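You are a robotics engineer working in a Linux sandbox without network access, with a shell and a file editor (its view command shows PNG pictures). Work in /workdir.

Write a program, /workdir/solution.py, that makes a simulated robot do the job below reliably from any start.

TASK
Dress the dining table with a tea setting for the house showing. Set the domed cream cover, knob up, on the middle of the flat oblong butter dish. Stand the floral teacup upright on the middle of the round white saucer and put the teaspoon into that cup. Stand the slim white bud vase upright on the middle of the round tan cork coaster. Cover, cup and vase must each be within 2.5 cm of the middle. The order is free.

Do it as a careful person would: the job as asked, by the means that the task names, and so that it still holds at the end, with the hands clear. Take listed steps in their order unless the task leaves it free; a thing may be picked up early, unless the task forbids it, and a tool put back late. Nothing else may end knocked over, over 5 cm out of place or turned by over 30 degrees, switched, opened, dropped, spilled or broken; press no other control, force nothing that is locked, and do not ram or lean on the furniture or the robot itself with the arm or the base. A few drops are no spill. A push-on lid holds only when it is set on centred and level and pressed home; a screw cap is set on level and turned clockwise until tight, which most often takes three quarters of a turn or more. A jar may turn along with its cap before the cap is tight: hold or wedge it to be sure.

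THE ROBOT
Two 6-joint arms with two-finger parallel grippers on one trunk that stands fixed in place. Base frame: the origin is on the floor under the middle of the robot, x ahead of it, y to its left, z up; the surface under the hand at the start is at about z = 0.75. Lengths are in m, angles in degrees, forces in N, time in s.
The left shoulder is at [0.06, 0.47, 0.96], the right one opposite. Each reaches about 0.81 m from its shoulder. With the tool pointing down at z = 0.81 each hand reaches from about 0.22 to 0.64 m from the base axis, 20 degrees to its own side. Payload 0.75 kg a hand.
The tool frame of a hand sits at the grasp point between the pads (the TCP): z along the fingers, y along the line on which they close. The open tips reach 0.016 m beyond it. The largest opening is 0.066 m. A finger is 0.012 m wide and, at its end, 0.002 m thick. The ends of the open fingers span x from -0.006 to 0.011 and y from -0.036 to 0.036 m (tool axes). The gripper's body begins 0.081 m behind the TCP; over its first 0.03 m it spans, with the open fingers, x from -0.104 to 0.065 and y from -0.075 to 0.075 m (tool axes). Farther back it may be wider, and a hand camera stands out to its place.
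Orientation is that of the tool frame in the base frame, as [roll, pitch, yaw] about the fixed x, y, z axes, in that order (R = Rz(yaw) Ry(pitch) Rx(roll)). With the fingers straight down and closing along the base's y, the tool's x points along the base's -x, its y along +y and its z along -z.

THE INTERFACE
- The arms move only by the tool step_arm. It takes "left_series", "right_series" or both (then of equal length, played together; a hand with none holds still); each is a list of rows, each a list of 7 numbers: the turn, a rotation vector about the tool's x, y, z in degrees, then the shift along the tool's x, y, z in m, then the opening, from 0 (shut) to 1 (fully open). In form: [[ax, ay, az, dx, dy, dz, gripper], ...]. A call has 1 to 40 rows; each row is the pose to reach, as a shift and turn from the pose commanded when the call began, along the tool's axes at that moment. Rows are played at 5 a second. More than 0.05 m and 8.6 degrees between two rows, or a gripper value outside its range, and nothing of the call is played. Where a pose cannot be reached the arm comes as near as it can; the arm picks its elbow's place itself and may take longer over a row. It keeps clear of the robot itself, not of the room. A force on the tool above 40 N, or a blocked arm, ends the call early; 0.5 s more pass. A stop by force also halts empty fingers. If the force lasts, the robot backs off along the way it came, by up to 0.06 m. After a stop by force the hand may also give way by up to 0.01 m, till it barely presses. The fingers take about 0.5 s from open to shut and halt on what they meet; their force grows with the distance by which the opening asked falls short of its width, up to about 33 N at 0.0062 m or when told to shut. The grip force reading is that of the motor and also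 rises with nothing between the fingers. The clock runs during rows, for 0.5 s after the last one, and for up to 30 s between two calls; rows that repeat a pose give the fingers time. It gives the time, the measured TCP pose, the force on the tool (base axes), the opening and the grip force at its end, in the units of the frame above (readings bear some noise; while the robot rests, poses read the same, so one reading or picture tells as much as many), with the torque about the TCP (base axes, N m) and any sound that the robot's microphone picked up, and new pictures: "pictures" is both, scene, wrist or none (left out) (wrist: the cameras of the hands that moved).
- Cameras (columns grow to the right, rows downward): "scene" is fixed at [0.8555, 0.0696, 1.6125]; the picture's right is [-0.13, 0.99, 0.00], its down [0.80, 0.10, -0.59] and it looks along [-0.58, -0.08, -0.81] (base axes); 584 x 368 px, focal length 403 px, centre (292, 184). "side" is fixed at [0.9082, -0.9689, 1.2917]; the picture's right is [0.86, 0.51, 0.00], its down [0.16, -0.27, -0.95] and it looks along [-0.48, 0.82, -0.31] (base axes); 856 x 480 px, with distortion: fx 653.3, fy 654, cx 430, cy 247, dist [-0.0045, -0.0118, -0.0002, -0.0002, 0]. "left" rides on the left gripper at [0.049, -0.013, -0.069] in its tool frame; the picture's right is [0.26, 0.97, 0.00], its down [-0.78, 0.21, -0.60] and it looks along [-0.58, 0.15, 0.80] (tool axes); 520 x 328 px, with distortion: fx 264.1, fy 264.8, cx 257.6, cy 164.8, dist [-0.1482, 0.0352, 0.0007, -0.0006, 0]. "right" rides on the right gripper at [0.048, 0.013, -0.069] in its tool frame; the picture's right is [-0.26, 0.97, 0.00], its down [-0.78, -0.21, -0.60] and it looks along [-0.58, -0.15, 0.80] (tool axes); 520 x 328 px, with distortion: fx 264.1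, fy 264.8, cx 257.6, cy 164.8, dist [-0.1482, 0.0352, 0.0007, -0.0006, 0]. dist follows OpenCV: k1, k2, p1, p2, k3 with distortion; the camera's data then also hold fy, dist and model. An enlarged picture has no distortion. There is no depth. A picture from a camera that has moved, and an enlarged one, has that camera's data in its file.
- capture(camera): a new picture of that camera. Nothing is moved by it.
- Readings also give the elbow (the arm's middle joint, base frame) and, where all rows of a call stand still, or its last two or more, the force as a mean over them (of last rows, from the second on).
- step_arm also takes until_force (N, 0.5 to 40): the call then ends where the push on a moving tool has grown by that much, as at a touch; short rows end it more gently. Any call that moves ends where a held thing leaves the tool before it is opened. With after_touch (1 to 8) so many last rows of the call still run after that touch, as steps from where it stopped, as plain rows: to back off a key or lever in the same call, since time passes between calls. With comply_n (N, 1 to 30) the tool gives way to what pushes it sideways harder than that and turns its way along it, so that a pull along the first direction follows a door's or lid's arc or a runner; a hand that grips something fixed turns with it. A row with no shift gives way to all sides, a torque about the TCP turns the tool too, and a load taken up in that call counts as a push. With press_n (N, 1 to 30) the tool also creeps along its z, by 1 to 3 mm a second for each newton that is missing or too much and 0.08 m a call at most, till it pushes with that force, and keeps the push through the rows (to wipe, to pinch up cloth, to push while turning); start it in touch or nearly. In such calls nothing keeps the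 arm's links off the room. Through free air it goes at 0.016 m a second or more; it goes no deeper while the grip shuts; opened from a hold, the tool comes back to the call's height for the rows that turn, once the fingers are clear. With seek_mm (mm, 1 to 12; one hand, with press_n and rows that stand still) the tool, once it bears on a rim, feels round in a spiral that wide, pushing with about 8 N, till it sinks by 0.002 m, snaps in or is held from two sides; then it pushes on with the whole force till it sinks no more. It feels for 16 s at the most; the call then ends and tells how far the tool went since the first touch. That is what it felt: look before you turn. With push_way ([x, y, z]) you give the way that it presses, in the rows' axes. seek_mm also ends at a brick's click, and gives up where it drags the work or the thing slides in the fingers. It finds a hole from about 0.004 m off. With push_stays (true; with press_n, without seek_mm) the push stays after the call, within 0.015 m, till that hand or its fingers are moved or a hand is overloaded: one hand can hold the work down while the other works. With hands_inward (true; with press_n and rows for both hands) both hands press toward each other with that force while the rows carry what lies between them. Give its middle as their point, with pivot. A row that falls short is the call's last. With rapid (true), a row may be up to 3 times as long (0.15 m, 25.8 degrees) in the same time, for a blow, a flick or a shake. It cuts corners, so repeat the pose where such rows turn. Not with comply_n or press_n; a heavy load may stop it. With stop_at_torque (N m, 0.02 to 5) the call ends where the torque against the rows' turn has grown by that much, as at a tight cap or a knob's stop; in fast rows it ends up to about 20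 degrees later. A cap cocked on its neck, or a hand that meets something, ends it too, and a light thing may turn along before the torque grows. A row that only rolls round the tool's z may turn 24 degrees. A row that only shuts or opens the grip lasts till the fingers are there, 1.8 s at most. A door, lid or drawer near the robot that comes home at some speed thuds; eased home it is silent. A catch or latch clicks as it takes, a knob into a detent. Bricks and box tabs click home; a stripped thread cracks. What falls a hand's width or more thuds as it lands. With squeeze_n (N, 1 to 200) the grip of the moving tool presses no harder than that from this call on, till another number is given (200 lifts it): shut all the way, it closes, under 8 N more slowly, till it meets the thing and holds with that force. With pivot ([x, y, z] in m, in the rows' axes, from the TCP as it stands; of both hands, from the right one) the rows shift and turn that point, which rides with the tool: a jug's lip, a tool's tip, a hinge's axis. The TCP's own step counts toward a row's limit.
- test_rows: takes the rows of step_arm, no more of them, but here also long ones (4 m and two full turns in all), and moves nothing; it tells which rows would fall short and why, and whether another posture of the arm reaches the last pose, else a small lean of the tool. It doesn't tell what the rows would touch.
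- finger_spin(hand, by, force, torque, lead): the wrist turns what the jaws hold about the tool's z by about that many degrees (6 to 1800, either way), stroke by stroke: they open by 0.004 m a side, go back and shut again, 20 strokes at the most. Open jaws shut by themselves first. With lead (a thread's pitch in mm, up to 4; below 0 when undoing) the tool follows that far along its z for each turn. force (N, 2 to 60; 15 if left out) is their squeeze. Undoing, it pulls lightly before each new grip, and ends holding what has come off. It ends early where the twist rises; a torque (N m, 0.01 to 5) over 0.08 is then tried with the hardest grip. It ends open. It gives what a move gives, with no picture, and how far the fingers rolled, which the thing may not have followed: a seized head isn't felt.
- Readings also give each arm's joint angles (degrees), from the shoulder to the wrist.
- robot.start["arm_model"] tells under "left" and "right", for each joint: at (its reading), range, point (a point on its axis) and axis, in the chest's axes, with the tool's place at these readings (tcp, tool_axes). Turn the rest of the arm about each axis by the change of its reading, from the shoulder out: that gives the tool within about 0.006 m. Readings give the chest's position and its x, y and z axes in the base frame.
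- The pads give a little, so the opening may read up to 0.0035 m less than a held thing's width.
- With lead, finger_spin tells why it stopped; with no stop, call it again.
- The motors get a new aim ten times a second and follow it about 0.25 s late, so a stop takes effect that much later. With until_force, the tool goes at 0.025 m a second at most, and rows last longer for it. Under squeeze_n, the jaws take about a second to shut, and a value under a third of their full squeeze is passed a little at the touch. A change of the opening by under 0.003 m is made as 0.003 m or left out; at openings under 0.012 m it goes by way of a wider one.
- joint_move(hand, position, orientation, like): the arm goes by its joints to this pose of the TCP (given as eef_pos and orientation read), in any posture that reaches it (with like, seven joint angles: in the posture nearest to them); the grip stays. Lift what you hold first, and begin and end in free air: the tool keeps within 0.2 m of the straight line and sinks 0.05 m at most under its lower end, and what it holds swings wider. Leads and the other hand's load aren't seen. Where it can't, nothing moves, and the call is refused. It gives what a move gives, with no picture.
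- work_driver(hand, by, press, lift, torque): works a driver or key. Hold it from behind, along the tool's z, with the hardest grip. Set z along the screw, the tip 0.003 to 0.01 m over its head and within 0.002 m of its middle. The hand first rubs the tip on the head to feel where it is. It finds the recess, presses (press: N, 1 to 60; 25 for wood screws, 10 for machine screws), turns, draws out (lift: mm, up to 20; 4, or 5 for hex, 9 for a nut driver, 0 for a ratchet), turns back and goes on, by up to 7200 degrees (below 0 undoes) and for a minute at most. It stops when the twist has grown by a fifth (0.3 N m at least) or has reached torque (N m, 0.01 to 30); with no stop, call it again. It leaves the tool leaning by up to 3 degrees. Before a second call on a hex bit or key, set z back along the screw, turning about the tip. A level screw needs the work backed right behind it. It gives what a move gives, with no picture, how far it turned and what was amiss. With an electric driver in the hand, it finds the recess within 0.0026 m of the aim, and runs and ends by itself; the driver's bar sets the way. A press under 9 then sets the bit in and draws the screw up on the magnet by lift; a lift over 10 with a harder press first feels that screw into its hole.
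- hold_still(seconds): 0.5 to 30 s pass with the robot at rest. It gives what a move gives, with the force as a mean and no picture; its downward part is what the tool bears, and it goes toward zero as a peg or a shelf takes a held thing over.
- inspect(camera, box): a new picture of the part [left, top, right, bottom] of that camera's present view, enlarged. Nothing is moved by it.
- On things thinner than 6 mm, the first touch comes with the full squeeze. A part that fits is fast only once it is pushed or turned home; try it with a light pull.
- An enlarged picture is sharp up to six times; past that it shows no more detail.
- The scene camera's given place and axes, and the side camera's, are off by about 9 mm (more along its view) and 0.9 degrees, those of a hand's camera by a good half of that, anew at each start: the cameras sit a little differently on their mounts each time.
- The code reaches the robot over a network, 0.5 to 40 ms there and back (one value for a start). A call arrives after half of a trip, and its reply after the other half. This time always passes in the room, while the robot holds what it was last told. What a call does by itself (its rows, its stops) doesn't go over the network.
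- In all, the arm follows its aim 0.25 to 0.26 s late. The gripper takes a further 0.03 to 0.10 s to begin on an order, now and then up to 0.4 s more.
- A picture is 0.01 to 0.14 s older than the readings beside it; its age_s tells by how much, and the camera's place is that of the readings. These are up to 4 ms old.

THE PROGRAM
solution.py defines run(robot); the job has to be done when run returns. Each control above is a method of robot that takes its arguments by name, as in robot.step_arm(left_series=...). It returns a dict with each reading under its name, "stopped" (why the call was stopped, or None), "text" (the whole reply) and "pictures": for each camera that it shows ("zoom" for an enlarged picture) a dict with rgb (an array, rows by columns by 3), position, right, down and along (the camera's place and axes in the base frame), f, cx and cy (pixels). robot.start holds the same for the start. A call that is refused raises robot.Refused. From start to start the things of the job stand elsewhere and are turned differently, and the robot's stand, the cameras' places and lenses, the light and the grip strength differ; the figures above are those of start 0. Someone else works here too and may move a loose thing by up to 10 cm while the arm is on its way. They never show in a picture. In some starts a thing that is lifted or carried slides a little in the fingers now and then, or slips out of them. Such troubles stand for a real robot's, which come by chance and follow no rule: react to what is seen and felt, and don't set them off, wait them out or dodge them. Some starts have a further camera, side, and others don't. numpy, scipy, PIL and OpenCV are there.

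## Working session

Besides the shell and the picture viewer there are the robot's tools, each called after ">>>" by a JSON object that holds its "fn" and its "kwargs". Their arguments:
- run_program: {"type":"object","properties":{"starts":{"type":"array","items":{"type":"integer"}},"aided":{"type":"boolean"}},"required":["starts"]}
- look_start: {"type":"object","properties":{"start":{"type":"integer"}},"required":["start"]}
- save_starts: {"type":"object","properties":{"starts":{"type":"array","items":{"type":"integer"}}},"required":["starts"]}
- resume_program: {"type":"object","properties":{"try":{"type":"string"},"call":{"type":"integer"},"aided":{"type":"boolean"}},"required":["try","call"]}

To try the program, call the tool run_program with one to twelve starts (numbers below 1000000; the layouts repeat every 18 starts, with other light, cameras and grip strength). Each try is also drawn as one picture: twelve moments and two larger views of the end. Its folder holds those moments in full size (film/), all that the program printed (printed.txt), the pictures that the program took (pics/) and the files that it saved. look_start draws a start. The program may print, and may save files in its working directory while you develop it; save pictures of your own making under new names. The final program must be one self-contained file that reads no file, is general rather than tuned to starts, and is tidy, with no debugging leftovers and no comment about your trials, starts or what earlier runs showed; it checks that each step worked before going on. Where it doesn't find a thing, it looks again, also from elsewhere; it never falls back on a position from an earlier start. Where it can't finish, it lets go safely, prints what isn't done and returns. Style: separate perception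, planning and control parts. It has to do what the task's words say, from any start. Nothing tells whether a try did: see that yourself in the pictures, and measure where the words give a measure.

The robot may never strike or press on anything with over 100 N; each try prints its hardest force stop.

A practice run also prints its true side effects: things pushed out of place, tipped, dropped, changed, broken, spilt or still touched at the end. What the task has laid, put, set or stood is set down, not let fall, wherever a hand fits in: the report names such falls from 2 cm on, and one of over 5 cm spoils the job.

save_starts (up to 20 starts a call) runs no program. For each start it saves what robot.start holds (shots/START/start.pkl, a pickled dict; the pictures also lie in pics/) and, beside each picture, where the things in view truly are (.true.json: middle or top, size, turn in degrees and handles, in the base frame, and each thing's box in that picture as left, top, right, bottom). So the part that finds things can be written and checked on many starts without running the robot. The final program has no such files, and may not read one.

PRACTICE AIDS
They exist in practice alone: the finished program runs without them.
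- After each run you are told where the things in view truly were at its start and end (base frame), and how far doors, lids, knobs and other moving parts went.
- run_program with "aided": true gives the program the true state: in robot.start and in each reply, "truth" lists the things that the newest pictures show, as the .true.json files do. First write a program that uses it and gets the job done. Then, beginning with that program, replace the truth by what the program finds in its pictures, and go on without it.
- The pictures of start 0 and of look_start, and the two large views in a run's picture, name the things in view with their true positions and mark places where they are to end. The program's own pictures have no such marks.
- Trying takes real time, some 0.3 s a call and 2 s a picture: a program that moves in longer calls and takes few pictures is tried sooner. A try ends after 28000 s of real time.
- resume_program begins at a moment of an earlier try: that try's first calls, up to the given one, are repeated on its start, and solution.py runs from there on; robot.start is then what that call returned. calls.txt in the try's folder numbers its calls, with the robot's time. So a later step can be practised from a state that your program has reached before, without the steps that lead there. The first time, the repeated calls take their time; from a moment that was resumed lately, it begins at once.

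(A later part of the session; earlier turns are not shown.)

```bash
cd /workdir && ls && wc -l src/*.py dev/*.py && cat src/00_head.py src/10_shapes.py
```

```text
dev
pics
runs
shots
solution.py
src
start0
   110 src/00_head.py
   186 src/10_shapes.py
   391 src/20_perception.py
   366 src/25_scene.py
    56 src/30_kinematics.py
   379 src/35_planning.py
   149 src/40_control.py
   166 src/50_task.py
     7 dev/build.py
   108 dev/core.py
     2 dev/ed.py
    28 dev/errmodel.py
    69 dev/fitfinger.py
    86 dev/fitshape.py
    86 dev/fitshape2.py
    41 dev/handerr.py
    27 dev/rect.py
    19 dev/replay.py
  1817 dev/sol.py
    10 dev/t_drops.py
    18 dev/t_held.py
    43 dev/t_plan.py
    23 dev/t_ring.py
    12 dev/t_search.py
    13 dev/t_spoon.py
    11 dev/t_spoon2.py
    20 dev/t_survey.py
    16 dev/t_tone.py
    46 dev/util.py
    21 dev/x_collect.py
    71 dev/x_debug.py
    27 dev/x_drop.py
    23 dev/x_stop.py
  4447 total
"""Lay a tea setting: cover on the butter dish, cup on the saucer, spoon in the cup, vase on the coaster.

Perception  fits the outlines of simple solid models to the edges in the pictures. The same fit
            gives the poses of the things, of the fixed cameras and of the hands, whose readings
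            are some degrees off.
Planning    chooses hand, grasp and path from the arms' kinematics and the room that is free, with
            a stop on the table where no single hand reaches both ends.
Control     steers the soft arms by their readings, corrected by what the hand cameras see.
The task    looks before each step, checks it afterwards and repeats what did not work.
"""
import itertools

import cv2
import numpy as np
from scipy.spatial import ConvexHull
from scipy.spatial.transform import Rotation

TABLE_Z = 0.75
HANDS = ("left", "right")
UP = np.array([0.0, 0.0, 1.0])


# ======================================================================================
# Geometry
# ======================================================================================

def frame(position=(0, 0, 0), rotation=None):
    pose = np.eye(4)
    pose[:3, 3] = position
    if rotation is not None:
        pose[:3, :3] = rotation
    return pose


def turn(axes, degrees):
    """Rotation matrix of turns about the fixed axes, in the order given."""
    return Rotation.from_euler(axes, degrees, degrees=True).as_matrix()


def standing(x, y, yaw=0.0, z=TABLE_Z):
    return frame((x, y, z), turn("z", yaw))


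def inverse(pose):
    return frame(-pose[:3, :3].T @ pose[:3, 3], pose[:3, :3].T)


def carry(pose, points):
    return np.asarray(points) @ pose[:3, :3].T + pose[:3, 3]


def shifted(pose, shift):
    return frame(pose[:3, 3] + shift, pose[:3, :3])


def nudged(pose, twist):
    """The pose after a shift and a turn about its own origin, both in base axes."""
    return frame(pose[:3, 3] + twist[:3], cv2.Rodrigues(np.asarray(twist[3:], float))[0] @ pose[:3, :3])


def difference(pose, origin):
    """The twist for which nudged(origin, twist) is the pose."""
    rotvec = Rotation.from_matrix(pose[:3, :3] @ origin[:3, :3].T).as_rotvec()
    return np.concatenate([pose[:3, 3] - origin[:3, 3], rotvec])


def line(start, end, extra_turns=0):
    """Poses along the straight way after start up to end; what is upright at both stays upright."""
    spin = np.radians(yaw_of(end @ inverse(start))) + 2 * np.pi * extra_turns
    rest = difference(nudged(end, [0, 0, 0, 0, 0, -spin]), start)
    count = int(max(length(rest[:3]) / 0.015, (length(rest[3:]) + abs(spin)) / 0.1)) + 1
    return [nudged(nudged(start, share * rest), [0, 0, 0, 0, 0, share * spin])
            for share in np.arange(1, count + 1) / count]


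def yaw_of(pose):
    return np.degrees(np.arctan2(pose[1, 0], pose[0, 0]))


def tilt_of(pose):
    return np.degrees(np.arccos(np.clip(pose[2, 2], -1, 1)))


def wrapped(angle, period=360.0):
    return (angle + period / 2) % period - period / 2


def length(vectors):
    return np.linalg.norm(vectors, axis=-1)


def spread(shift, degrees):
    """Standard deviations of a twist; each part is one number or one for each axis."""
    return np.concatenate([np.ones(3) * shift, np.ones(3) * np.radians(degrees)])


def inset(points, corners):
    """How far the points lie inside the convex hull of the corners, seen from above."""
    sides = ConvexHull(corners[:, :2]).equations
    return -(points[..., :2] @ sides[:, :2].T + sides[:, 2]).max(-1)


def grid(*ranges):
    return np.array(list(itertools.product(*ranges)), float)


def around(reach, step):
    """Evenly spaced numbers from -reach to reach, with zero among them."""
    count = int(round(reach / step))
    return np.arange(-count, count + 1) * step
# ======================================================================================
# Models of the things and of the robot (sizes in mm)
# ======================================================================================

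class Solid:
    """The convex hull of some points."""

    def __init__(self, millimetres):
        hull = ConvexHull(np.asarray(millimetres, float) / 1000)
        self.corners = hull.points[hull.vertices]
        self.planes = np.unique(hull.equations.round(5), axis=0)
        self.centre = (self.corners.min(0) + self.corners.max(0)) / 2
        self.radius = length(self.corners - self.centre).max()
        self.edges = hull.points[hull.simplices[:, [0, 1, 1, 2, 2, 0]].reshape(-1, 2)]

    def gap(self, points, limit=0.05):
        """The least distance to the points, up to the limit; negative if one is inside."""
        near = points[length(points - self.centre) < self.radius + limit]
        if not len(near):
            return limit
        return min(limit, (near @ self.planes[:, :3].T + self.planes[:, 3]).max(1).min())

    def hides(self, eye, points, margin):
        """For each point, whether the solid, grown by the margin, lies between it and the eye."""
        rays, hidden = points - eye, np.zeros(len(points), bool)
        near = length(np.cross(rays, self.centre - eye)) < (self.radius + margin) * length(rays)
        if near.any():
            outside = self.planes[:, :3] @ eye + self.planes[:, 3] - margin
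            slope = rays[near] @ self.planes[:, :3].T
            crossing = -outside / np.where(abs(slope) < 1e-9, 1e-9, slope)
            enter = np.where(slope < 0, crossing, 0).max(1)
            hidden[near] = enter < np.where(slope < 0, 1, np.minimum(crossing, 1)).min(1)
        return hidden


class Vessel(Solid):
    """A round solid that is open at the top."""

    def hides(self, eye, points, margin):
        height, mouth = self.corners[:, 2].max(), length(self.corners[:, :2]).max()
        share = (eye[2] - height) / np.maximum(eye[2] - points[:, 2:], 1e-6)
        through = length((eye + share * (points - eye))[:, :2]) < mouth - 2 * margin
        return super().hides(eye, points, margin) & ~(through & (length(points[:, :2]) < mouth))


def ring(z, half_x, half_y=None, corner=None):
    """A circle, or a rectangle with round corners, at height z."""
    half_y = half_x if half_y is None else half_y
    corner = half_y if corner is None else corner
    arcs = []
    for quarter, signs in enumerate([(1, 1), (-1, 1), (-1, -1), (1, -1)]):
        angles = np.radians(90 * quarter + np.linspace(0, 90, 9))
        middle = np.multiply(signs, (half_x - corner, half_y - corner))
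        arcs.append(middle + corner * np.c_[np.cos(angles), np.sin(angles)])
    return np.c_[np.vstack(arcs), np.full(36, z)]


def loft(*rings, kind=Solid):
    return kind(np.vstack([ring(*sizes) for sizes in rings]))


def chain(sections):
    """The solids between each cross-section and the next."""
    return [Solid(np.vstack(pair)) for pair in zip(sections, sections[1:])]


def box(xs, ys, zs):
    return Solid(grid(xs, ys, zs))


class Shape:
    """Convex solids that make up a thing; its origin is the middle of its foot.

    rims:   rings that show as edges from above: the mouth, and a dark floor that is seen through it.
    period: the turn about z after which it looks the same; 0 if it is round.
    tone:   "white", "tan" or "dark or shiny".
    weight: its centre of mass.
    """

    def __init__(self, solids, rims=(), period=360, tone="white", weight=(0, 0, 0)):
        self.solids, self.period, self.tone, self.weight = solids, period, tone, np.divide(weight, 1000)
        self.rims = [points / 1000 for points in rims]
        self.corners = np.vstack([solid.corners for solid in solids])
        self.height = self.corners[:, 2].max()
        self.radius = length(self.corners[:, :2]).max()
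        self.inner = abs(self.corners[:, 1]).max()
        self.middle = (self.corners.min(0) + self.corners.max(0)) / 2 * (1, 1, 0)
        self.flat = self.height < 0.02
        edges = np.vstack([solid.edges for solid in solids])
        points = np.vstack([edges[:, 0] + t * (edges[:, 1] - edges[:, 0]) for t in np.linspace(0, 1, 20)])
        self.skin = points[np.unique(np.round(points / 0.007), axis=0, return_index=True)[1]]


def cup_shape():
    ball = grid(*[(-1, 0, 1)] * 3)
    ball *= 3.4 / np.maximum(length(ball), 1)[:, None]
    handle = [(42, 55), (57.6, 58.3), (65.3, 53.7), (68, 41.6), (53.4, 25), (36, 19.7)]
    body = [loft((0, 23.2), (7, 23.2)), loft((7, 23.2), (15, 34.6), (38.3, 42.2), (66, 44.3), kind=Vessel)]
    return Shape(body + chain([ball + (x, 0, z) for x, z in handle]), [ring(66, 44.3), ring(4, 19.5)],
                 weight=(4, 0, 30))


def spoon_shape():
    """The bowl is at +x."""
    stem = [(-70, 1.8, 1.8), (-66, 3.7, 1.3), (-50, 4.2, 0.7), (-20, 2.6, 6.1), (18, 1.6, 12.5), (26, 2.4, 11.5)]
    sections = [grid([x], (-half, half), (z - 1.1, z + 1.1)) for x, half, z in stem]
    cos, sin = np.cos(np.radians(np.arange(0, 360, 15))), np.sin(np.radians(np.arange(0, 360, 15)))
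    bowl = [np.c_[47 + 23 * size * cos, 13.9 * size * sin * (1 - 0.07 * cos), np.full(24, z)]
            for size, z in ((1, 9.5), (0.7, 3.8), (0.3, 0))]
    return Shape(chain(sections) + [Solid(np.vstack(bowl))], tone="dark or shiny", weight=(22, 0, 7))


SHAPES = {
    "dish": Shape([loft((13, 94.7, 59, 30.5), (15, 94.7, 59, 30.5))], period=180),
    "saucer": Shape([loft((12.3, 71.4), (15.6, 69))], period=0),
    "coaster": Shape([loft((0, 49.6), (5, 49.6), (6, 47.7))], period=0, tone="tan"),
    "cover": Shape([loft((0, 75, 43, 17), (39.5, 72.8, 40.6, 17), (52.5, 63.7, 33, 13)),
                    loft((52, 6), (62, 5.5)),
                    loft((62, 5.5), (66, 11.5), (72, 10.5), (74.5, 6))], period=180, weight=(0, 0, 32)),
    "vase": Shape([loft((0, 22.3), (30, 30), (70, 27), (115, 13.6)),
                   loft((115, 13.6), (149, 16.5), (150, 15.5))], [ring(150, 12.8)], period=0, weight=(0, 0, 58)),
    "cup": cup_shape(),
    "spoon": spoon_shape(),
}

FLOORS = {"dish": 0.006, "saucer": 0.005, "coaster": 0.006}       # the heights at which they bear a thing
BRIMS = {"dish": 0.013, "saucer": 0.036, "coaster": 0.001}        # the widths of the slopes around these floors
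BASES = {"cover": "dish", "cup": "saucer", "spoon": "cup", "vase": "coaster"}
SPOON_BOWL, SPOON_TIP = np.array([0.047, 0, 0.005]), np.array([0.070, 0, 0.009])

# The ways in which a thing can rest on the table, the proper one first.
RESTS = {name: [np.eye(4)] for name in SHAPES}
RESTS["vase"].append(frame((-0.06, 0, 0.032), turn("y", 94)))
RESTS["spoon"].append(frame((0, 0, 0.015), turn("xy", (180, 4.3))))

FULL_OPENING = 0.066
PAD_X = 0.003            # the middle of the pads, along the tool's x
TIP_Z = 0.016            # the ends of the fingers, along the tool's z
FINGER_TIP = Shape(chain([grid((-1.9, 7.9), (0, 2.3), [16]), grid((-20, 18), (5, 23.8), [-34])]),
                   tone="dark or shiny")
FINGER = FINGER_TIP.solids + chain([grid((-20, 18), (5, 23.8), [-34]), grid((-31, 29), (5, 31), [-54]),
                                    grid((-22, 22), (0, 31), [-81])])
HAND_BODY = [box((-32, 32), (-75, 75), (-81, -114)),
             box((-36, 30), (-27, 27), (-114, -215)),
             box((-112, -36), (-24, 24), (-98, -158))]
HAND_CAMERA = box((32, 66), (-27, 27), (-64, -100))
ARM_LINK = box((-20, 325), (-35, 35), (-35, 35))


def spoon_in_cup(azimuth, roll, leaning=False):
    """The spoon in the cup's frame: just over floor and rim as it is let go, or leaning on them."""
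    slope, height = (49, 0.007) if leaning else (45, 0.011)
    rotation = turn("xyz", (roll, slope, azimuth))
    return frame(turn("z", azimuth) @ (0.017, 0, height) - rotation @ SPOON_TIP, rotation)


def finger_poses(opening):
    """The two fingers in the tool frame."""
    return [frame((0, side * opening / 2, 0), np.diag([1.0, side, 1.0])) for side in (1, -1)]


def fingers(tool, opening):
    """The fingers as bodies, which are pairs of a solid and its pose."""
    return [(solid, tool @ pose) for pose in finger_poses(opening) for solid in FINGER]


def gripper(tool, opening):
    return fingers(tool, opening) + [(solid, tool) for solid in HAND_BODY + [HAND_CAMERA]]


def bodies_of(name, pose):
    return [(solid, pose) for solid in SHAPES[name].solids]


def lowest(name, pose):
    return carry(pose, SHAPES[name].corners)[:, 2].min()


def floor_under(points, poses):
    """The height of the table, or of a flat thing on it, under each point."""
    heights = np.full(len(points), TABLE_Z)
    for name in FLOORS:
        if name in poses and length(points[:, :2] - poses[name][:2, 3]).min() < SHAPES[name].radius:
            depth = inset(points, carry(poses[name], SHAPES[name].corners))
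            heights += (depth > 0) * np.interp(depth, (0, BRIMS[name]), (SHAPES[name].height, FLOORS[name]))
    return heights
```

```bash
cd /workdir && cat src/20_perception.py
```

```text
# ======================================================================================
# Perception: outlines against edges
# ======================================================================================

EDGE_NOISE = 2.0         # pixels; large, since neighbouring points of an outline err alike
SPOT = 0.12              # the side of a square of the table that is searched in one go


class Belief:
    """A pose whose twist from the prior is Gaussian. A fit changes pose and covariance.

    doubt is the prior's covariance, or its six standard deviations.
    """

    def __init__(self, pose, doubt=np.ones(6)):
        self.pose = self.prior = pose
        self.covariance = self.doubt = np.diag(doubt ** 2) if doubt.ndim == 1 else doubt
        self.weight = np.linalg.inv(self.doubt)


def camera_pose(picture):
    axes = np.c_[picture["right"], picture["down"], picture["along"]]
    return frame(picture["position"], Rotation.from_matrix(axes).as_matrix())


class View:
    """A picture without distortion, with its camera at carrier.pose @ mount.

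    Its screens may stand in front of the things. Each is a solid, its pose on the carrier and a margin.
    Its change, if it has one, is the contrast with an earlier picture of the same fixed camera.
    """

    def __init__(self, picture, carrier, mount=np.eye(4)):
        self.carrier, self.mount, self.screens, self.change = carrier, mount, [], None
        self.focal, self.centre = picture["f"], np.array([picture["cx"], picture["cy"]]) - 0.5
        rgb = picture["rgb"]
        valid = np.ones(rgb.shape[:2], np.uint8)
        if picture.get("dist") is not None:
            border = np.array([40, 20])
            lens = self._matrix(picture.get("fy", self.focal))
            self.centre = self.centre + border
            size = tuple(int(n) for n in np.array(rgb.shape[1::-1]) + 2 * border)
            maps = cv2.initUndistortRectifyMap(lens, np.asarray(picture["dist"], float), None,
                                               self._matrix(self.focal), size, cv2.CV_32FC1)
            valid = cv2.remap(valid, *maps, cv2.INTER_NEAREST)
            rgb = cv2.remap(rgb, *maps, cv2.INTER_CUBIC, borderMode=cv2.BORDER_REPLICATE)
        self.valid = cv2.erode(valid, np.ones((7, 7), np.uint8), borderValue=0)
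        self.image = cv2.GaussianBlur(rgb.astype(np.float32), (0, 0), 0.8)
        self._directions, self._contrasts = {}, {}

    def _matrix(self, focal_y):
        return np.array([[self.focal, 0, self.centre[0]], [0, focal_y, self.centre[1]], [0, 0, 1]])

    @property
    def pose(self):
        return self.carrier.pose @ self.mount

    def screened(self, bodies, margin):
        self.screens = self.screens + [(solid, inverse(self.carrier.pose) @ pose, margin) for solid, pose in bodies]
        return self

    def project(self, local):
        """Pixels of points that are given in the camera's frame."""
        return self.centre.astype(local.dtype) + self.focal * local[..., :2] / np.maximum(local[..., 2:], 0.005)

    def pixels(self, points):
        return self.project(carry(inverse(self.pose), points))

    def pixel_size(self, point):
        return max(carry(inverse(self.pose), point)[2], 0.05) / self.focal

    def shows(self, points, others=()):
        """For each point, whether it is in the picture and neither the robot nor other bodies hide it."""
        seen = sample(self.valid, self.pixels(points)[None], cv2.INTER_NEAREST)[0] > 0
        screens = [(solid, self.carrier.pose @ pose, margin) for solid, pose, margin in self.screens]
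        eye = self.pose[:3, 3]
        for solid, pose, margin in screens + [(solid, pose, 0.002) for solid, pose in others]:
            if seen.any():
                back = inverse(pose)
                seen[seen] = ~solid.hides(carry(back, eye), carry(back, points[seen]), margin)
        return seen

    def without(self, poses):
        """A mask of the picture without these things, their shadows and the screens."""
        mask = self.valid.copy()
        bodies = [(solid, pose, 0.012) for name in poses for solid, pose in bodies_of(name, poses[name])]
        for solid, pose, margin in bodies + [(solid, self.carrier.pose @ pose, 0) for solid, pose, _ in self.screens]:
            corners = carry(pose, solid.corners)
            if carry(inverse(self.pose), corners)[:, 2].max() > 0.01:
                points = np.vstack([corners, corners - margin * UP])
                hull = cv2.convexHull(np.clip(self.pixels(points), -9999, 9999).astype(np.int32))
                cv2.fillConvexPoly(mask, hull, 0)
                cv2.polylines(mask, [hull], True, 0, int(margin / self.pixel_size(pose[:3, 3])) + 3)
        return mask

    def directions(self, blur):
        """Per pixel: the edge's direction as a doubled angle, and the direction of growing brightness.

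        Both are normalised, so that faint and strong edges count nearly alike and grain hardly at all.
        """
        if blur not in self._directions:
            dx, dy = (cv2.Sobel(self.image, cv2.CV_32F, *order, scale=1 / 8) for order in ((1, 0), (0, 1)))
            energy = (dx * dx + dy * dy).mean(2) + 2.5 ** 2
            maps = np.dstack([(dx * dx - dy * dy).mean(2) / energy, (2 * dx * dy).mean(2) / energy,
                              dx.mean(2) / np.sqrt(energy), dy.mean(2) / np.sqrt(energy)])
            self._directions[blur] = cv2.GaussianBlur(maps * self.valid[..., None], (0, 0), blur)
        return self._directions[blur]

    def contrast_with(self, ground):
        """Per pixel, from 0 to 1: how far its colour stands out from that in another image."""
        gap = (length(self.image - ground) / (length(ground) + 100)) ** 2
        return cv2.GaussianBlur(gap / (gap + 0.1 ** 2) * self.valid, (0, 0), 0.7)

    def contrast(self, pixel_size):
        """The contrast of each pixel with the few centimetres around it."""
        window = int(np.clip(0.003 / pixel_size, 1, 8)) * 16 + 1
        if window not in self._contrasts:
            ground = cv2.medianBlur(np.clip(self.image, 0, 255).astype(np.uint8), window)
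            self._contrasts[window] = self.contrast_with(ground.astype(np.float32))
        return self._contrasts[window]


def sample(image, pixels, method=cv2.INTER_LINEAR):
    if not pixels.size:
        return np.zeros(pixels.shape[:2] + image.shape[2:], image.dtype)
    return cv2.remap(image, np.clip(pixels, -9, 9999).astype(np.float32), None, method)


def depth_inside(polygon, pixels):
    """How far the pixels lie inside a convex polygon."""
    sides = np.roll(polygon, -1, 0) - polygon
    inward = np.c_[-sides[:, 1], sides[:, 0]] / (length(sides)[:, None] + 1e-12)
    return (pixels @ inward.T - np.sum(polygon * inward, 1) + 1e3 * (length(sides) < 1e-6)).min(1)


class Outline:
    """Points of a shape that make edges in a view, with their normals in the picture.

    The normals point away from the bright side, where that is known.
    """

    def __init__(self, shape, pose, view, count=100):
        local = inverse(view.pose) @ pose
        loops = []
        for corners in [solid.corners for solid in shape.solids] + shape.rims:
            pixels = view.project(carry(local, corners))
            order = cv2.convexHull(pixels.astype(np.float32), returnPoints=False)[:, 0]
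            loops.append((corners[order], pixels[order]))
        whole = cv2.convexHull(np.vstack([polygon for _, polygon in loops]).astype(np.float32))
        self.step = max(2.0, cv2.arcLength(whole, True) / count)
        points, normals, owners = [], [], []
        for index, (corners, polygon) in enumerate(loops):
            sides = np.roll(polygon, -1, 0) - polygon
            lengths = length(sides) + 1e-9
            ends = np.cumsum(lengths)
            along = np.arange(self.step / 2, ends[-1], self.step)
            side = np.searchsorted(ends, along)
            share = 1 - (ends[side] - along) / lengths[side]
            points.append(corners[side] + share[:, None] * (np.roll(corners, -1, 0) - corners)[side])
            normals.append(np.c_[sides[side, 1], -sides[side, 0]] / lengths[side, None])
            owners.append(np.full(len(side), index))
        self.points, self.normals, owners = np.vstack(points), np.vstack(normals), np.concatenate(owners)
        mouth = len(shape.solids)
        self.normals[owners > mouth] *= -1
        self.bright = (owners != mouth) & (shape.tone == "white")
        beside = view.project(carry(local, self.points)) + 0.5 * self.normals
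        outer = carry(local, self.points)[:, 2] > 0.02
        for index in range(mouth):
            outer &= (owners >= mouth) | (owners == index) | (depth_inside(loops[index][1], beside) < 0)
        if len(loops) > mouth + 1:
            wall = 0.004 / view.pixel_size(pose[:3, 3])
            outer &= (owners <= mouth) | (depth_inside(loops[mouth][1], beside) > wall)
        self.total = max(1, outer.sum())
        self.keep(outer)

    def keep(self, mask):
        self.points, self.normals, self.bright = self.points[mask], self.normals[mask], self.bright[mask]
        return self

    def agreement(self, view, pixels, blur):
        """How well each row of pixels, one row for each trial pose, runs along edges."""
        x, y = self.normals.T
        doubled, brighter = 1 - 0.5 * self.bright, -0.5 * self.bright
        wanted = np.c_[doubled * (x * x - y * y), doubled * 2 * x * y, brighter * x, brighter * y]
        found = sample(view.directions(blur), pixels)
        return found.reshape(len(pixels), -1) @ wanted.astype(np.float32).ravel()

    def nearest_edges(self, view, pixels, slack):
        """For each point, the offset along its normal to the likeliest edge, and that edge's weight."""
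        offsets = around(3 * slack + 2, 0.5)
        lines = pixels[:, None] + offsets[:, None] * self.normals[:, None]
        tangents = np.c_[-self.normals[:, 1], self.normals[:, 0]][:, None]
        colours = sum(sample(view.image, lines + side * tangents) for side in (-1, 0, 1)) / 3
        fall = colours[:, :-2] - colours[:, 2:]
        strength = length(fall) / np.sqrt(3) * np.where(self.bright[:, None] & (fall.sum(2) < 0), 0.4, 1)
        before, here, after = strength[:, :-2], strength[:, 1:-1], strength[:, 2:]
        peak, offsets = (here > before) & (here >= after), offsets[2:-2]
        best = (peak * np.sqrt(here) * np.exp(-0.5 * (offsets / (1.5 * slack)) ** 2)).argmax(1)
        before, here, after, peak = (a[np.arange(len(best)), best] for a in (before, here, after, peak))
        between = 0.25 * np.clip((before - after) / np.minimum(before - 2 * here + after, -1e-6), -1, 1)
        return offsets[best] + between, peak * here ** 2 / (here ** 2 + 16)


def upright_bodies(poses, but=None):
    """The bodies of the things that are tall enough to hide others."""
    return [body for name, pose in poses.items() if name != but and not SHAPES[name].flat
            for body in bodies_of(name, pose)]


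def seen_outline(view, name, poses, count=100):
    """The part of a thing's outline that the view shows, among the other things at their poses."""
    outline = Outline(SHAPES[name], poses[name], view, count)
    return outline.keep(view.shows(carry(poses[name], outline.points), upright_bodies(poses, name)))


def leap(belief, matches, blurs):
    """Move a belief to the best of many poses drawn from it, where it is too far off to be adjusted."""
    random, pairs = np.random.default_rng(0), [pair for pair in matches() if len(pair[2].points)]
    best, start, reach = np.zeros((1, 6)), belief.pose, 1.4
    for blur in blurs:
        twists = best[random.integers(len(best), size=2500)]
        twists[50:] += reach * random.standard_normal((len(twists) - 50, 6)) @ np.linalg.cholesky(belief.doubt).T
        poses = np.tile(start, (len(twists), 1, 1))
        poses[:, :3, :3] = Rotation.from_rotvec(twists[:, 3:]).as_matrix() @ start[:3, :3]
        poses[:, :3, 3] += twists[:, :3]
        scores = -0.2 * np.sum(twists @ belief.weight * twists, 1)
        for view, owner, outline in pairs:
            if owner is belief:
                local = inverse(view.pose) @ poses
            else:
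                local = inverse(view.mount) @ np.linalg.inv(poses) @ owner.pose
            local = local.astype(np.float32)
            points = outline.points.astype(np.float32) @ local[:, :3, :3].swapaxes(1, 2) + local[:, None, :3, 3]
            scores += outline.agreement(view, view.project(points), blur)
        best, reach = twists[np.argsort(-scores)[:60]], 0.3 * reach
    belief.pose = nudged(start, best[0])


def adjust(free, matches, slacks):
    """Move the free beliefs till outlines lie on edges.

    matches() lists (view, belief, outline). slacks are the pixel errors expected, one for each round.
    """
    size = 6 * len(free)
    slots = {belief: np.arange(6) + 6 * index for index, belief in enumerate(free)}
    unused = np.arange(6) + size
    for slack in slacks:
        normal, pull = np.zeros((size + 6, size + 6)), np.zeros(size + 6)
        for belief, slot in slots.items():
            normal[np.ix_(slot, slot)] += belief.weight
            pull[slot] -= belief.weight @ difference(belief.pose, belief.prior)
        for view, belief, outline in matches():
            if len(outline.points) < 4:
                continue
            points = carry(belief.pose, outline.points)
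            local = carry(inverse(view.pose), points)
            offsets, weights = outline.nearest_edges(view, view.project(local), slack)
            weights = weights / (1 + (offsets / slack) ** 2) ** 1.5 / EDGE_NOISE ** 2
            slope = np.c_[outline.normals, -np.sum(outline.normals * local[:, :2], 1) / local[:, 2]]
            slope = (slope * view.focal / local[:, 2:]) @ view.pose[:3, :3].T
            jacobian = np.c_[slope, np.cross(points - belief.pose[:3, 3], slope),
                             -slope, -np.cross(points - view.carrier.pose[:3, 3], slope)]
            slot = np.r_[slots.get(belief, unused), slots.get(view.carrier, unused)]
            normal[np.ix_(slot, slot)] += jacobian.T @ (jacobian * weights[:, None])
            pull[slot] += jacobian.T @ (weights * offsets)
        covariance = np.linalg.inv(normal[:size, :size])
        step = covariance @ pull[:size]
        for belief, slot in slots.items():
            belief.pose = nudged(belief.pose, step[slot])
            belief.covariance = covariance[np.ix_(slot, slot)]


def matcher(views, beliefs, others):
    """The matches of the things that have beliefs; the other things only hide them."""
    def matches():
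        poses = {**others, **{name: belief.pose for name, belief in beliefs.items()}}
        return [(view, belief, seen_outline(view, name, poses)) for view in views for name, belief in beliefs.items()]
    return matches


def true_mount(picture, mount, opening):
    """Where a hand camera truly sits, from the fingers in its picture."""
    belief = Belief(mount, spread(0.005, 0.25))
    view, tips = View(picture, belief), [Belief(pose) for pose in finger_poses(opening)]

    def matches():
        outlines = [Outline(FINGER_TIP, tip.pose, view) for tip in tips]
        return [(view, tip, outline.keep(outline.points[:, 2] > -0.028)) for tip, outline in zip(tips, outlines)]
    leap(belief, matches, (2.5, 1.5, 1, 1))
    adjust([belief], matches, (3, 3, 2, 2, 1.5, 1.5, 1))
    return belief.pose


def evidence(view, name, poses):
    """The share of a thing's outline that the view shows, and the share of that which lies on edges."""
    outline = seen_outline(view, name, poses)
    if len(outline.points) < 8:
        return 0.0, 0.0
    pixels = view.pixels(carry(poses[name], outline.points))
    slack = np.clip(0.0008 / view.pixel_size(poses[name][:3, 3]), 0.7, 3.0)
    lines = pixels[:, None] + np.linspace(-slack, slack, 5)[:, None] * outline.normals[:, None]
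    x, y = outline.normals.T[:, :, None]
    found = sample(view.directions(0.5), lines)
    along = (found[..., 0] * (x * x - y * y) + found[..., 1] * 2 * x * y).max(1)
    offsets, weights = outline.nearest_edges(view, pixels, 2.0 * slack)
    on_edge = np.clip(along / 0.6, 0, 1) * np.where(weights > 0, np.exp(-0.5 * (offsets / (2 * slack)) ** 2), 0)
    return len(outline.points) / outline.total, float(on_edge.mean())


def support(views, name, poses):
    """The same over several views: the sum of the shares shown, and the mean share on edges."""
    shown, on_edges = np.transpose([evidence(view, name, poses) for view in views])
    return shown.sum(), shown @ on_edges / max(shown.sum(), 1e-6)


def seen_from_close(views, name, poses):
    return any(view.pixel_size(poses[name][:3, 3]) < 0.0016 and evidence(view, name, poses)[0] > 0.15 for view in views)


def crowding(view, name, poses):
    """The share of a thing's picture that other things take up too."""
    free = view.without({other: pose for other, pose in poses.items() if other != name})
    return 1 - sample(free, view.pixels(carry(poses[name], SHAPES[name].skin))[None], cv2.INTER_NEAREST).mean()


def within_outline(view, image, name, poses):
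    """Samples of an image of the view's size, from where it shows the thing."""
    skin = SHAPES[name].skin
    points = carry(poses[name], 0.8 * skin + 0.2 * skin.mean(0))
    return sample(image, view.pixels(points[view.shows(points, upright_bodies(poses, name))])[None])[0]


def tone_fits(view, name, poses):
    """Whether the colour within the outline suits the thing: only the coaster is tan."""
    colours = within_outline(view, view.image, name, poses)
    if SHAPES[name].tone == "dark or shiny" or len(colours) < 20:
        return True
    red, _, blue = np.median(colours, 0)
    return ((red - blue) / (red + 10) > 0.155) == (SHAPES[name].tone == "tan")


def novelty(view, name, poses):
    """How much the view has changed within the thing's outline, from 0 to 1."""
    changes = [] if view.change is None else within_outline(view, view.change, name, poses)
    return np.mean(changes) if len(changes) else 0.0


def spoon_score(view, contrast, pose, moves):
    """For each move of the spoon, how much its bowl and its stem stand out, against what lies around them."""
    def mean(xs, ys, z):
        local = carry(inverse(view.pose) @ pose, grid(xs, ys, [z]) / 1000).astype(np.float32)
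        return sample(contrast, view.project(local + moves)).mean(1)
    bowl = mean((32, 42, 52, 62), (-7, 0, 7), 8) - mean((35, 47, 60), (-25, 25), 4)
    stem = (mean((-66, -56, -46, -36), [0], 2) + mean((-25, -12, 0, 12), [0], 8)) / 2
    stem -= mean((-60, -35, -10, 10), (-15, 15), 2)
    beyond = mean((-105, -95, -85, 85, 95, 105), (-3, 3), 2)
    return bowl + stem - 0.5 * abs(bowl - stem) - beyond


def search(view, name, rest, spots, others, keep=4):
    """The best poses for a thing that lies as rest says, at any yaw near any of the spots."""
    shape = SHAPES[name]
    period = shape.period if tilt_of(rest) < 1 else 360
    yaws = np.arange(0, period, 30 if name == "cup" else 8) if period else [0]
    screens, to_camera, trials = upright_bodies(others), inverse(view.pose), []
    unclaimed = view.without(others if name == "spoon" else {})
    for x, y in spots:
        size = view.pixel_size((x, y, TABLE_Z))
        blur = 1.5 if size > 0.0012 else 3.0
        step = max(0.003, 1.5 * blur * size)
        shifts = grid(around(SPOT / 2, step), around(SPOT / 2, step), [0])
        shifts = shifts[view.shows(shifts + (x, y, TABLE_Z + shape.height / 2), screens) | shape.flat]
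        if not view.shows(shifts + (x, y, TABLE_Z + shape.height / 2)).any():
            continue
        moves = (shifts @ to_camera[:3, :3].T).astype(np.float32)[:, None]
        contrast = view.contrast(size) * unclaimed if name == "spoon" and view.change is None else view.change
        for yaw in yaws:
            pose = standing(x, y, yaw) @ rest
            outline = Outline(shape, pose, view, 50)
            if len(outline.points):
                local = carry(to_camera @ pose, outline.points).astype(np.float32)
                scores = outline.agreement(view, view.project(local + moves), blur) / outline.total
                if name == "spoon":
                    scores = scores + spoon_score(view, contrast, pose, moves)
                trials.append((scores.max(), shifted(pose, shifts[scores.argmax()])))
    best = []
    for _, pose in sorted(trials, key=lambda trial: -trial[0]):
        if len(best) < keep and all(length(pose[:3, 3] - other[:3, 3]) > 0.025 or
                                    abs(wrapped(yaw_of(pose) - yaw_of(other), period or 1)) > 25 for other in best):
            best.append(pose)
    return best
```

```bash
cd /workdir && cat src/25_scene.py
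```

```text
# ======================================================================================
# Perception: the scene
# ======================================================================================

SURE, LIKELY = 0.72, 0.6                   # shares of an outline that lie on edges
WHOLE_TABLE = grid(np.arange(0.26, 0.8, SPOT), np.arange(-0.48, 0.55, SPOT))
SLOPES = grid(around(0.3, 0.02), around(0.3, 0.02))
IN_GRIP = spread((0.004, 0.002, 0.004), (5, 7, 4))     # how far a held thing may have slid, in tool axes


def spots_near(pose):
    return pose[:2, 3] + grid((-SPOT / 2, SPOT / 2), (-SPOT / 2, SPOT / 2))


def apart(pose, other):
    return length(pose[:2, 3] - other[:2, 3])


def rest_of(name, pose):
    """The pose as it would be on the bare table, if it is near one of the ways in which the thing rests."""
    for rest in RESTS[name]:
        place = pose @ inverse(rest)
        if tilt_of(place) < 25:
            return standing(*place[:2, 3], yaw_of(place)) @ rest
    return pose


def settled(name, pose, poses):
    """The pose in which a thing comes to rest from this one, tipped by the flat things that it lies on."""
    if name == "spoon" and in_cup(pose, poses):
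        return pose
    shape, pose = SHAPES[name], rest_of(name, pose)
    if name in FLOORS:
        return pose
    points, centre = carry(pose, np.vstack([shape.corners, shape.skin])), carry(pose, shape.weight)
    points = points[points[:, 2] < points[:, 2].min() + 0.025]
    floors = floor_under(points, poses)
    slopes = SLOPES if floors.max() > TABLE_Z else np.zeros((1, 2))
    drops = (points[:, 2] - floors + slopes @ (points - centre)[:, :2].T).min(1)
    best = (drops - 0.002 * length(slopes)).argmax()
    tipped = nudged(frame(centre), [0, 0, -drops[best], slopes[best, 1], -slopes[best, 0], 0])
    return tipped @ frame(-centre) @ pose


def angle_between(pose, other):
    return np.degrees(length(difference(pose, other)[3:]))


def resting_belief(name, pose, poses, shift, yaw):
    """A thing that stands on the bare table is level; one on a flat thing less so, any other even less."""
    if name == "spoon" and in_cup(pose, poses):
        return Belief(pose, spread(0.004, 5))
    propped = name not in FLOORS and any(
        base in poses and apart(pose, poses[base]) < SHAPES[base].radius + SHAPES[name].inner for base in FLOORS)
    height, tilt = (0.0015, 3) if tilt_of(pose) > 1 else (0.001, 1.5) if propped else (1e-4, 0.01)
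    return Belief(pose, spread((shift, shift, height), (tilt, tilt, yaw)))


def levelled(name, pose, poses):
    """A thing that seems to lie nearly as it should is taken to do so."""
    expected = settled(name, pose, poses)
    return expected if angle_between(pose, expected) < 4 else pose


def held_belief(tool, grip, doubt):
    """A held thing slides and turns about the fingers."""
    pose, axes = tool @ grip, tool[:3, :3]
    lever = np.cross(axes.T, pose[:3, 3] - tool[:3, 3]).T
    to_twist = np.block([[axes, lever], [np.zeros((3, 3)), axes]])
    return Belief(pose, to_twist @ np.diag(doubt ** 2) @ to_twist.T)


def in_cup(spoon, poses):
    """Whether the spoon's bowl is down in the cup."""
    if "cup" not in poses:
        return False
    x, y, z = carry(inverse(poses["cup"]) @ spoon, SPOON_BOWL)
    return np.hypot(x, y) < 0.035 and z < 0.05 and spoon[2, 0] < -0.3


def riders(name, poses):
    """What goes along when this thing is moved, with its pose in the thing's frame."""
    if name == "cup" and "spoon" in poses and in_cup(poses["spoon"], poses):
        return {"spoon": inverse(poses["cup"]) @ poses["spoon"]}
    return {}


def placed(name, pose, carried):
    return {name: pose, **{rider: pose @ offset for rider, offset in carried.items()}}


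def overlaps(name, pose, others):
    """Whether the thing would stand where another of its kind, flat or tall, does."""
    return any(SHAPES[other].flat == SHAPES[name].flat and "spoon" not in (name, other) and
               apart(pose, others[other]) < 0.9 * (SHAPES[name].inner + SHAPES[other].inner) for other in others)


class Scene:
    """Where the things rest, and what the cameras make of it."""

    def __init__(self, robot, hands):
        self.robot, self.hands, self.poses = robot, hands, {}
        self.lenses = {name: picture for name, picture in robot.start["pictures"].items() if name not in HANDS}
        self.fixed = {name: Belief(camera_pose(picture), spread(0.012, 1.0)) for name, picture in self.lenses.items()}
        self.table_points = np.zeros((0, 2))
        self.last_seen, self.dropped, self.carried, self.handled = {}, {}, {}, set()
        self.overview = self.before_spoon = None          # the scene camera's last survey; that before the spoon left
        self.refuted = {name: [] for name in SHAPES}      # poses at which a close look did not find the thing

    # ---- pictures

    def view(self, camera, point=None, radius=0.13):
        """A new view; that of a fixed camera may be enlarged around a point."""
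        if camera in self.hands:
            hand = self.hands[camera]
            view = View(self.robot.capture(camera=camera)["pictures"][camera], hand.belief(), hand.mount)
            view.screened(fingers(hand.pose, hand.width), 0.001)
        else:
            view = View(self._picture(camera, point, radius), self.fixed[camera])
        view.camera = camera
        return view.screened([body for side, hand in self.hands.items() if side != camera
                              for body in hand.bodies()], 0.004)

    def _picture(self, camera, point, radius):
        lens = self.lenses[camera]
        if point is not None:
            local, size = carry(inverse(self.fixed[camera].pose), point), np.array(lens["rgb"].shape[1::-1])
            middle = (lens["cx"], lens["cy"]) + lens["f"] * local[:2] / local[2]
            half = size / size[1] * min(lens["f"] * radius / abs(local[2]), size[1] / 2 - 1)
            middle = np.clip(middle, half, size - half)
            box = [int(round(edge)) for edge in np.r_[middle - half, middle + half]]
            return self.robot.inspect(camera=camera, box=box)["pictures"]["zoom"]
        return self.robot.capture(camera=camera)["pictures"][camera]

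    def everything(self):
        """The poses of the resting and of the held things."""
        return {**self.poses, **{hand.held: hand.pose @ hand.grip for hand in self.hands.values() if hand.held}}

    def picked_up(self, hand, name):
        self.carried = riders(name, self.poses)
        self.handled |= {name, *self.carried}
        self.dropped.pop(name, None)
        if name == "spoon":
            self.before_spoon, self.overview.change = self.overview.image, None
        hand.held, hand.grip = name, inverse(hand.pose) @ self.poses[name]
        self.poses = {other: pose for other, pose in self.poses.items() if other not in (name, *self.carried)}

    def released(self, hand):
        self.poses.update(placed(hand.held, hand.pose @ hand.grip, self.carried))
        hand.held = None

    def refute(self, name):
        self.refuted[name].append(self.poses.pop(name, self.last_seen[name]))

    def lost(self, hand):
        self.dropped[hand.held] = hand.pose @ hand.grip
        self.last_seen.update(placed(hand.held, hand.pose @ hand.grip, self.carried))
        hand.held = None

    # ---- fitting

    def align(self, view):
        """Bring a camera's belief near the truth, by the resting things."""
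        view.carrier.pose = view.carrier.prior
        beliefs = {name: Belief(pose) for name, pose in self.poses.items()}
        matches = matcher([view], beliefs, self.everything())
        if beliefs and np.trace(view.carrier.doubt) > 0.005 ** 2:
            leap(view.carrier, matches, (6, 4, 2.5, 1.5))
            adjust([view.carrier], matches, (3, 2, 2))

    def register(self, views, shift=0.003, grip_doubt=IN_GRIP):
        """Fit the cameras and the known things to the views together; gives the poses of the things.

        Things that are seen only from afar stay where they are, unless the shift is a wide one.
        """
        beliefs = {name: resting_belief(name, levelled(name, pose, self.poses), self.poses, shift, 3)
                   if shift > 0.01 or seen_from_close(views, name, self.poses) else Belief(pose, spread(2e-4, 0.1))
                   for name, pose in self.poses.items()}
        for view in views:
            hand = self.hands.get(view.camera)
            if hand and hand.held:
                beliefs[hand.held] = held = held_belief(view.carrier.pose, hand.grip, grip_doubt)
                leap(held, matcher([view], {hand.held: held}, self.poses), (6, 4, 2.5, 1.5))
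        carriers = list(dict.fromkeys(view.carrier for view in views))
        adjust(carriers + list(beliefs.values()), matcher(views, beliefs, self.everything()), (3, 3, 2, 2, 1.5, 1.5))
        return {**self.everything(), **{name: belief.pose for name, belief in beliefs.items()}}

    def fit(self, views):
        for view in views:
            self.align(view)
        return self.register(views)

    def commit(self, views, poses):
        """Keep what a fit has found."""
        self.poses = {name: poses[name] for name in self.poses}
        self.last_seen.update(self.poses)
        for camera, view in {view.camera: view for view in views}.items():
            if camera in self.fixed:
                self.fixed[camera] = Belief(view.carrier.pose, view.carrier.covariance + np.diag(spread(5e-4, 0.05) ** 2))
                continue
            hand = self.hands[camera]
            hand.learn(view.carrier)
            if hand.held:
                hand.grip = inverse(hand.pose) @ poses[hand.held]

    # ---- finding

    def others(self, name):
        return {other: pose for other, pose in self.everything().items() if other != name}

    def credence(self, views, name, pose):
        """The support for a thing at a pose, less for what speaks against that pose."""
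        others = self.others(name)
        poses = {**others, name: pose}
        shown, on_edges = support(views, name, poses)
        if shown < 0.3 or overlaps(name, pose, others) or not tone_fits(views[0], name, poses):
            return 0.0
        if name == "spoon" and in_cup(pose, others):   # it mirrors the cup, and stands out less
            on_edges *= 1.15
        elif name == "spoon":   # thin as it is, it also fits along the edges of other things, but those are not new
            crowded = 1 - 0.2 * crowding(views[0], name, poses)
            on_edges *= np.interp(novelty(self.overview, name, poses), (0.25, 0.55), (crowded, 1.2))
        return on_edges * 0.88 ** sum(apart(pose, refuted) < 0.03 for refuted in self.refuted[name])

    def refined(self, views, name, pose):
        """The pose near this one that fits the views best, and its credence."""
        others = self.others(name)
        for slacks in ((3, 2), (2, 1.5, 1.5)):
            belief = resting_belief(name, settled(name, pose, others), others, 0.01, 15)
            adjust([belief], matcher(views, {name: belief}, others), slacks)
            pose = belief.pose
        return pose, self.credence(views, name, pose)

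    def trials(self, view, name, spots, rests):
        """Poses at which the view may show the thing, on the table or on what else is there."""
        others, poses = self.others(name), []
        avoided = {other: at for other, at in others.items() if other not in FLOORS or name not in self.handled}
        for pose in [pose for rest in rests for pose in search(view, name, rest, spots, avoided)]:
            sight = view.pose[:3, 3] - pose[:3, 3]
            rise = difference(settled(name, pose, others), pose)[2]
            poses.append(shifted(pose, rise * sight / max(sight[2], 0.1)))
        if name == "spoon" and "cup" in others and length(spots - others["cup"][:2, 3]).min() < SPOT:
            leaning = [others["cup"] @ spoon_in_cup(azimuth, roll, leaning=True)
                       for azimuth in range(0, 360, 4) for roll in (0, 180)]
            poses.append(max(leaning, key=lambda pose: evidence(view, name, {**others, name: pose})[1]))
        return poses

    def find(self, views, name, spots, rests, judges=()):
        """The likeliest pose of a thing near the spots in the views, and its credence in them and the judges."""
        trials = [pose for view in views for pose in self.trials(view, name, spots, rests)]
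        views = [*views, *judges]
        found = sorted((self.refined(views, name, pose) for pose in trials), key=lambda pair: -pair[1])
        if name == "spoon":
            found = self._from_close(views, name, [pose for pose, credence in found if credence > 0.45])
        pose, credence = found[0] if found else (None, 0.0)
        if name == "cup" and credence > LIKELY:
            pose = self._turned_to_handle(views, pose)
        return pose, credence

    def _turned_to_handle(self, views, cup):
        """The cup's turn shows only in its handle, so try them all; in doubt it has not turned."""
        views, former = views + [self.view("scene", cup[:3, 3], 0.09)], self.last_seen.get("cup", cup)

        def score(pose):
            as_before = abs(wrapped(yaw_of(pose) - yaw_of(former))) < 15
            return support(views, "cup", {**self.everything(), "cup": pose})[1] + 0.015 * as_before
        cup = self.refined(views, "cup", cup)[0]
        return max((cup @ frame(rotation=turn("z", yaw)) for yaw in range(0, 360, 10)), key=score)

    def _from_close(self, views, name, poses):
        """Judge the poses at the first few places again, with an enlarged picture of each place."""
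        found, places = [], []
        for pose in poses:
            if len(places) < 4 and all(apart(pose, place) > 0.02 for place in places):
                places.append(pose)
                closer = views + [self.view("scene", pose[:3, 3], 0.09)]
                found += [self.refined(closer, name, near) for near in poses if apart(near, pose) <= 0.02]
                if max(credence for _, credence in found) > SURE:
                    break
        return sorted(found, key=lambda pair: -pair[1])

    def follow(self, views, watched, poses, least):
        """Search again for things that the views don't show where they were; tells whether that changed any.

        A watched thing is searched for at any doubt, another only if it has clearly gone. One that has less
        than the least support, and is not found nearby either, counts as missing.
        """
        changed = False
        for name in [name for name in SHAPES if name in self.poses and (name in watched or name != "spoon")]:
            shown, on_edges = support(views, name, poses)
            if shown > 0.35 and on_edges < (SURE if name in watched else 0.5):
                pose, better = self.find(views, name, spots_near(self.poses[name]), self.rests(name))
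                if better > max(LIKELY, on_edges + 0.1, self.credence(views, name, poses[name]) + 0.1):
                    self.poses[name], changed = pose, True
                elif on_edges < least:
                    del self.poses[name]
                    changed = True
        return changed

    def rests(self, name):
        """A thing that the robot has not yet handled is expected the right way up."""
        return RESTS[name] if name in self.handled else RESTS[name][:1]

    def look(self, hand, subject, point=None):
        """Look with a hand's camera and the scene camera; tells whether the subject is where it is believed."""
        views = [self.view("scene", point), self.view(hand.side)]
        poses = self.fit(views)
        if self.follow(views, [BASES[subject] if hand.held else subject], poses, 0.4):
            poses = self.fit(views)
        if hand.held and evidence(views[1], subject, poses)[1] < SURE:
            before = support(views, subject, poses)[1]
            poses = self.register(views, grip_doubt=3 * IN_GRIP)
            if support(views, subject, poses)[1] < before + 0.03:
                poses = self.register(views)
        self.commit(views, poses)
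        if subject not in poses:
            return False
        shown, on_edges = support(views, subject, poses)
        return shown > 0.1 and on_edges > 0.5

    def survey(self):
        """With the hands out of the way, check every thing and search for those that are missing."""
        known, self.overview, views = set(self.poses), self.view("scene"), []
        if self.before_spoon is not None:
            self.overview.change = self.overview.contrast_with(self.before_spoon)
        for view in (self.overview, self.view("left"), self.view("right")):
            views.append(view)
            self.align(view)
            if not self.poses:   # landmarks for the hand cameras
                for name in [name for name in SHAPES if name != "spoon"]:
                    self.recover(views, name, thorough=False)
            self.poses = self.register(views, 0.02)
        self.follow(views, known, self.poses, 0.5)
        if "side" in self.fixed and known and len(self.poses) < len(SHAPES):
            views.append(self.view("side"))
            self.align(views[-1])
        for name in SHAPES:
            if name not in self.poses or (name not in known and self.credence(views, name, self.poses[name]) < SURE):
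                self.recover(views, name, thorough=True)
        self.commit(views, self.register(views, 0.02))
        footprints = [carry(pose, 0.8 * SHAPES[name].corners)[:, :2] for name, pose in self.poses.items()]
        self.table_points = np.vstack([self.table_points] + footprints)

    def recover(self, views, name, thorough):
        """Search for a thing: near where it was, then anywhere and, if thorough, in enlarged pictures of all."""
        def enlarged(place, rests):
            tile = self.view("scene", (*place[:2, 3], TABLE_Z), 0.17)
            return self.find([tile], name, spots_near(place), rests, views)

        def searches():
            if name in self.poses:
                yield self.refined(views, name, self.poses.pop(name))
            if name in self.last_seen:
                yield self.find(views, name, spots_near(self.last_seen[name]), RESTS[name])
                yield enlarged(self.last_seen[name], RESTS[name])
            yield self.find(views[:3], name, WHOLE_TABLE, self.rests(name), views[3:])
            if thorough and best[1] < (SURE + LIKELY) / 2:
                for x, y in grid((0.33, 0.57), (-0.12, 0.12, -0.36, 0.36)):
                    yield enlarged(standing(x, y), RESTS[name])
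        best = (None, 0.0)
        for found in searches():
            best = max(best, found, key=lambda pair: pair[1])
            if best[1] > SURE:
                break
        if best[1] > LIKELY:
            self.poses[name] = best[0]
```

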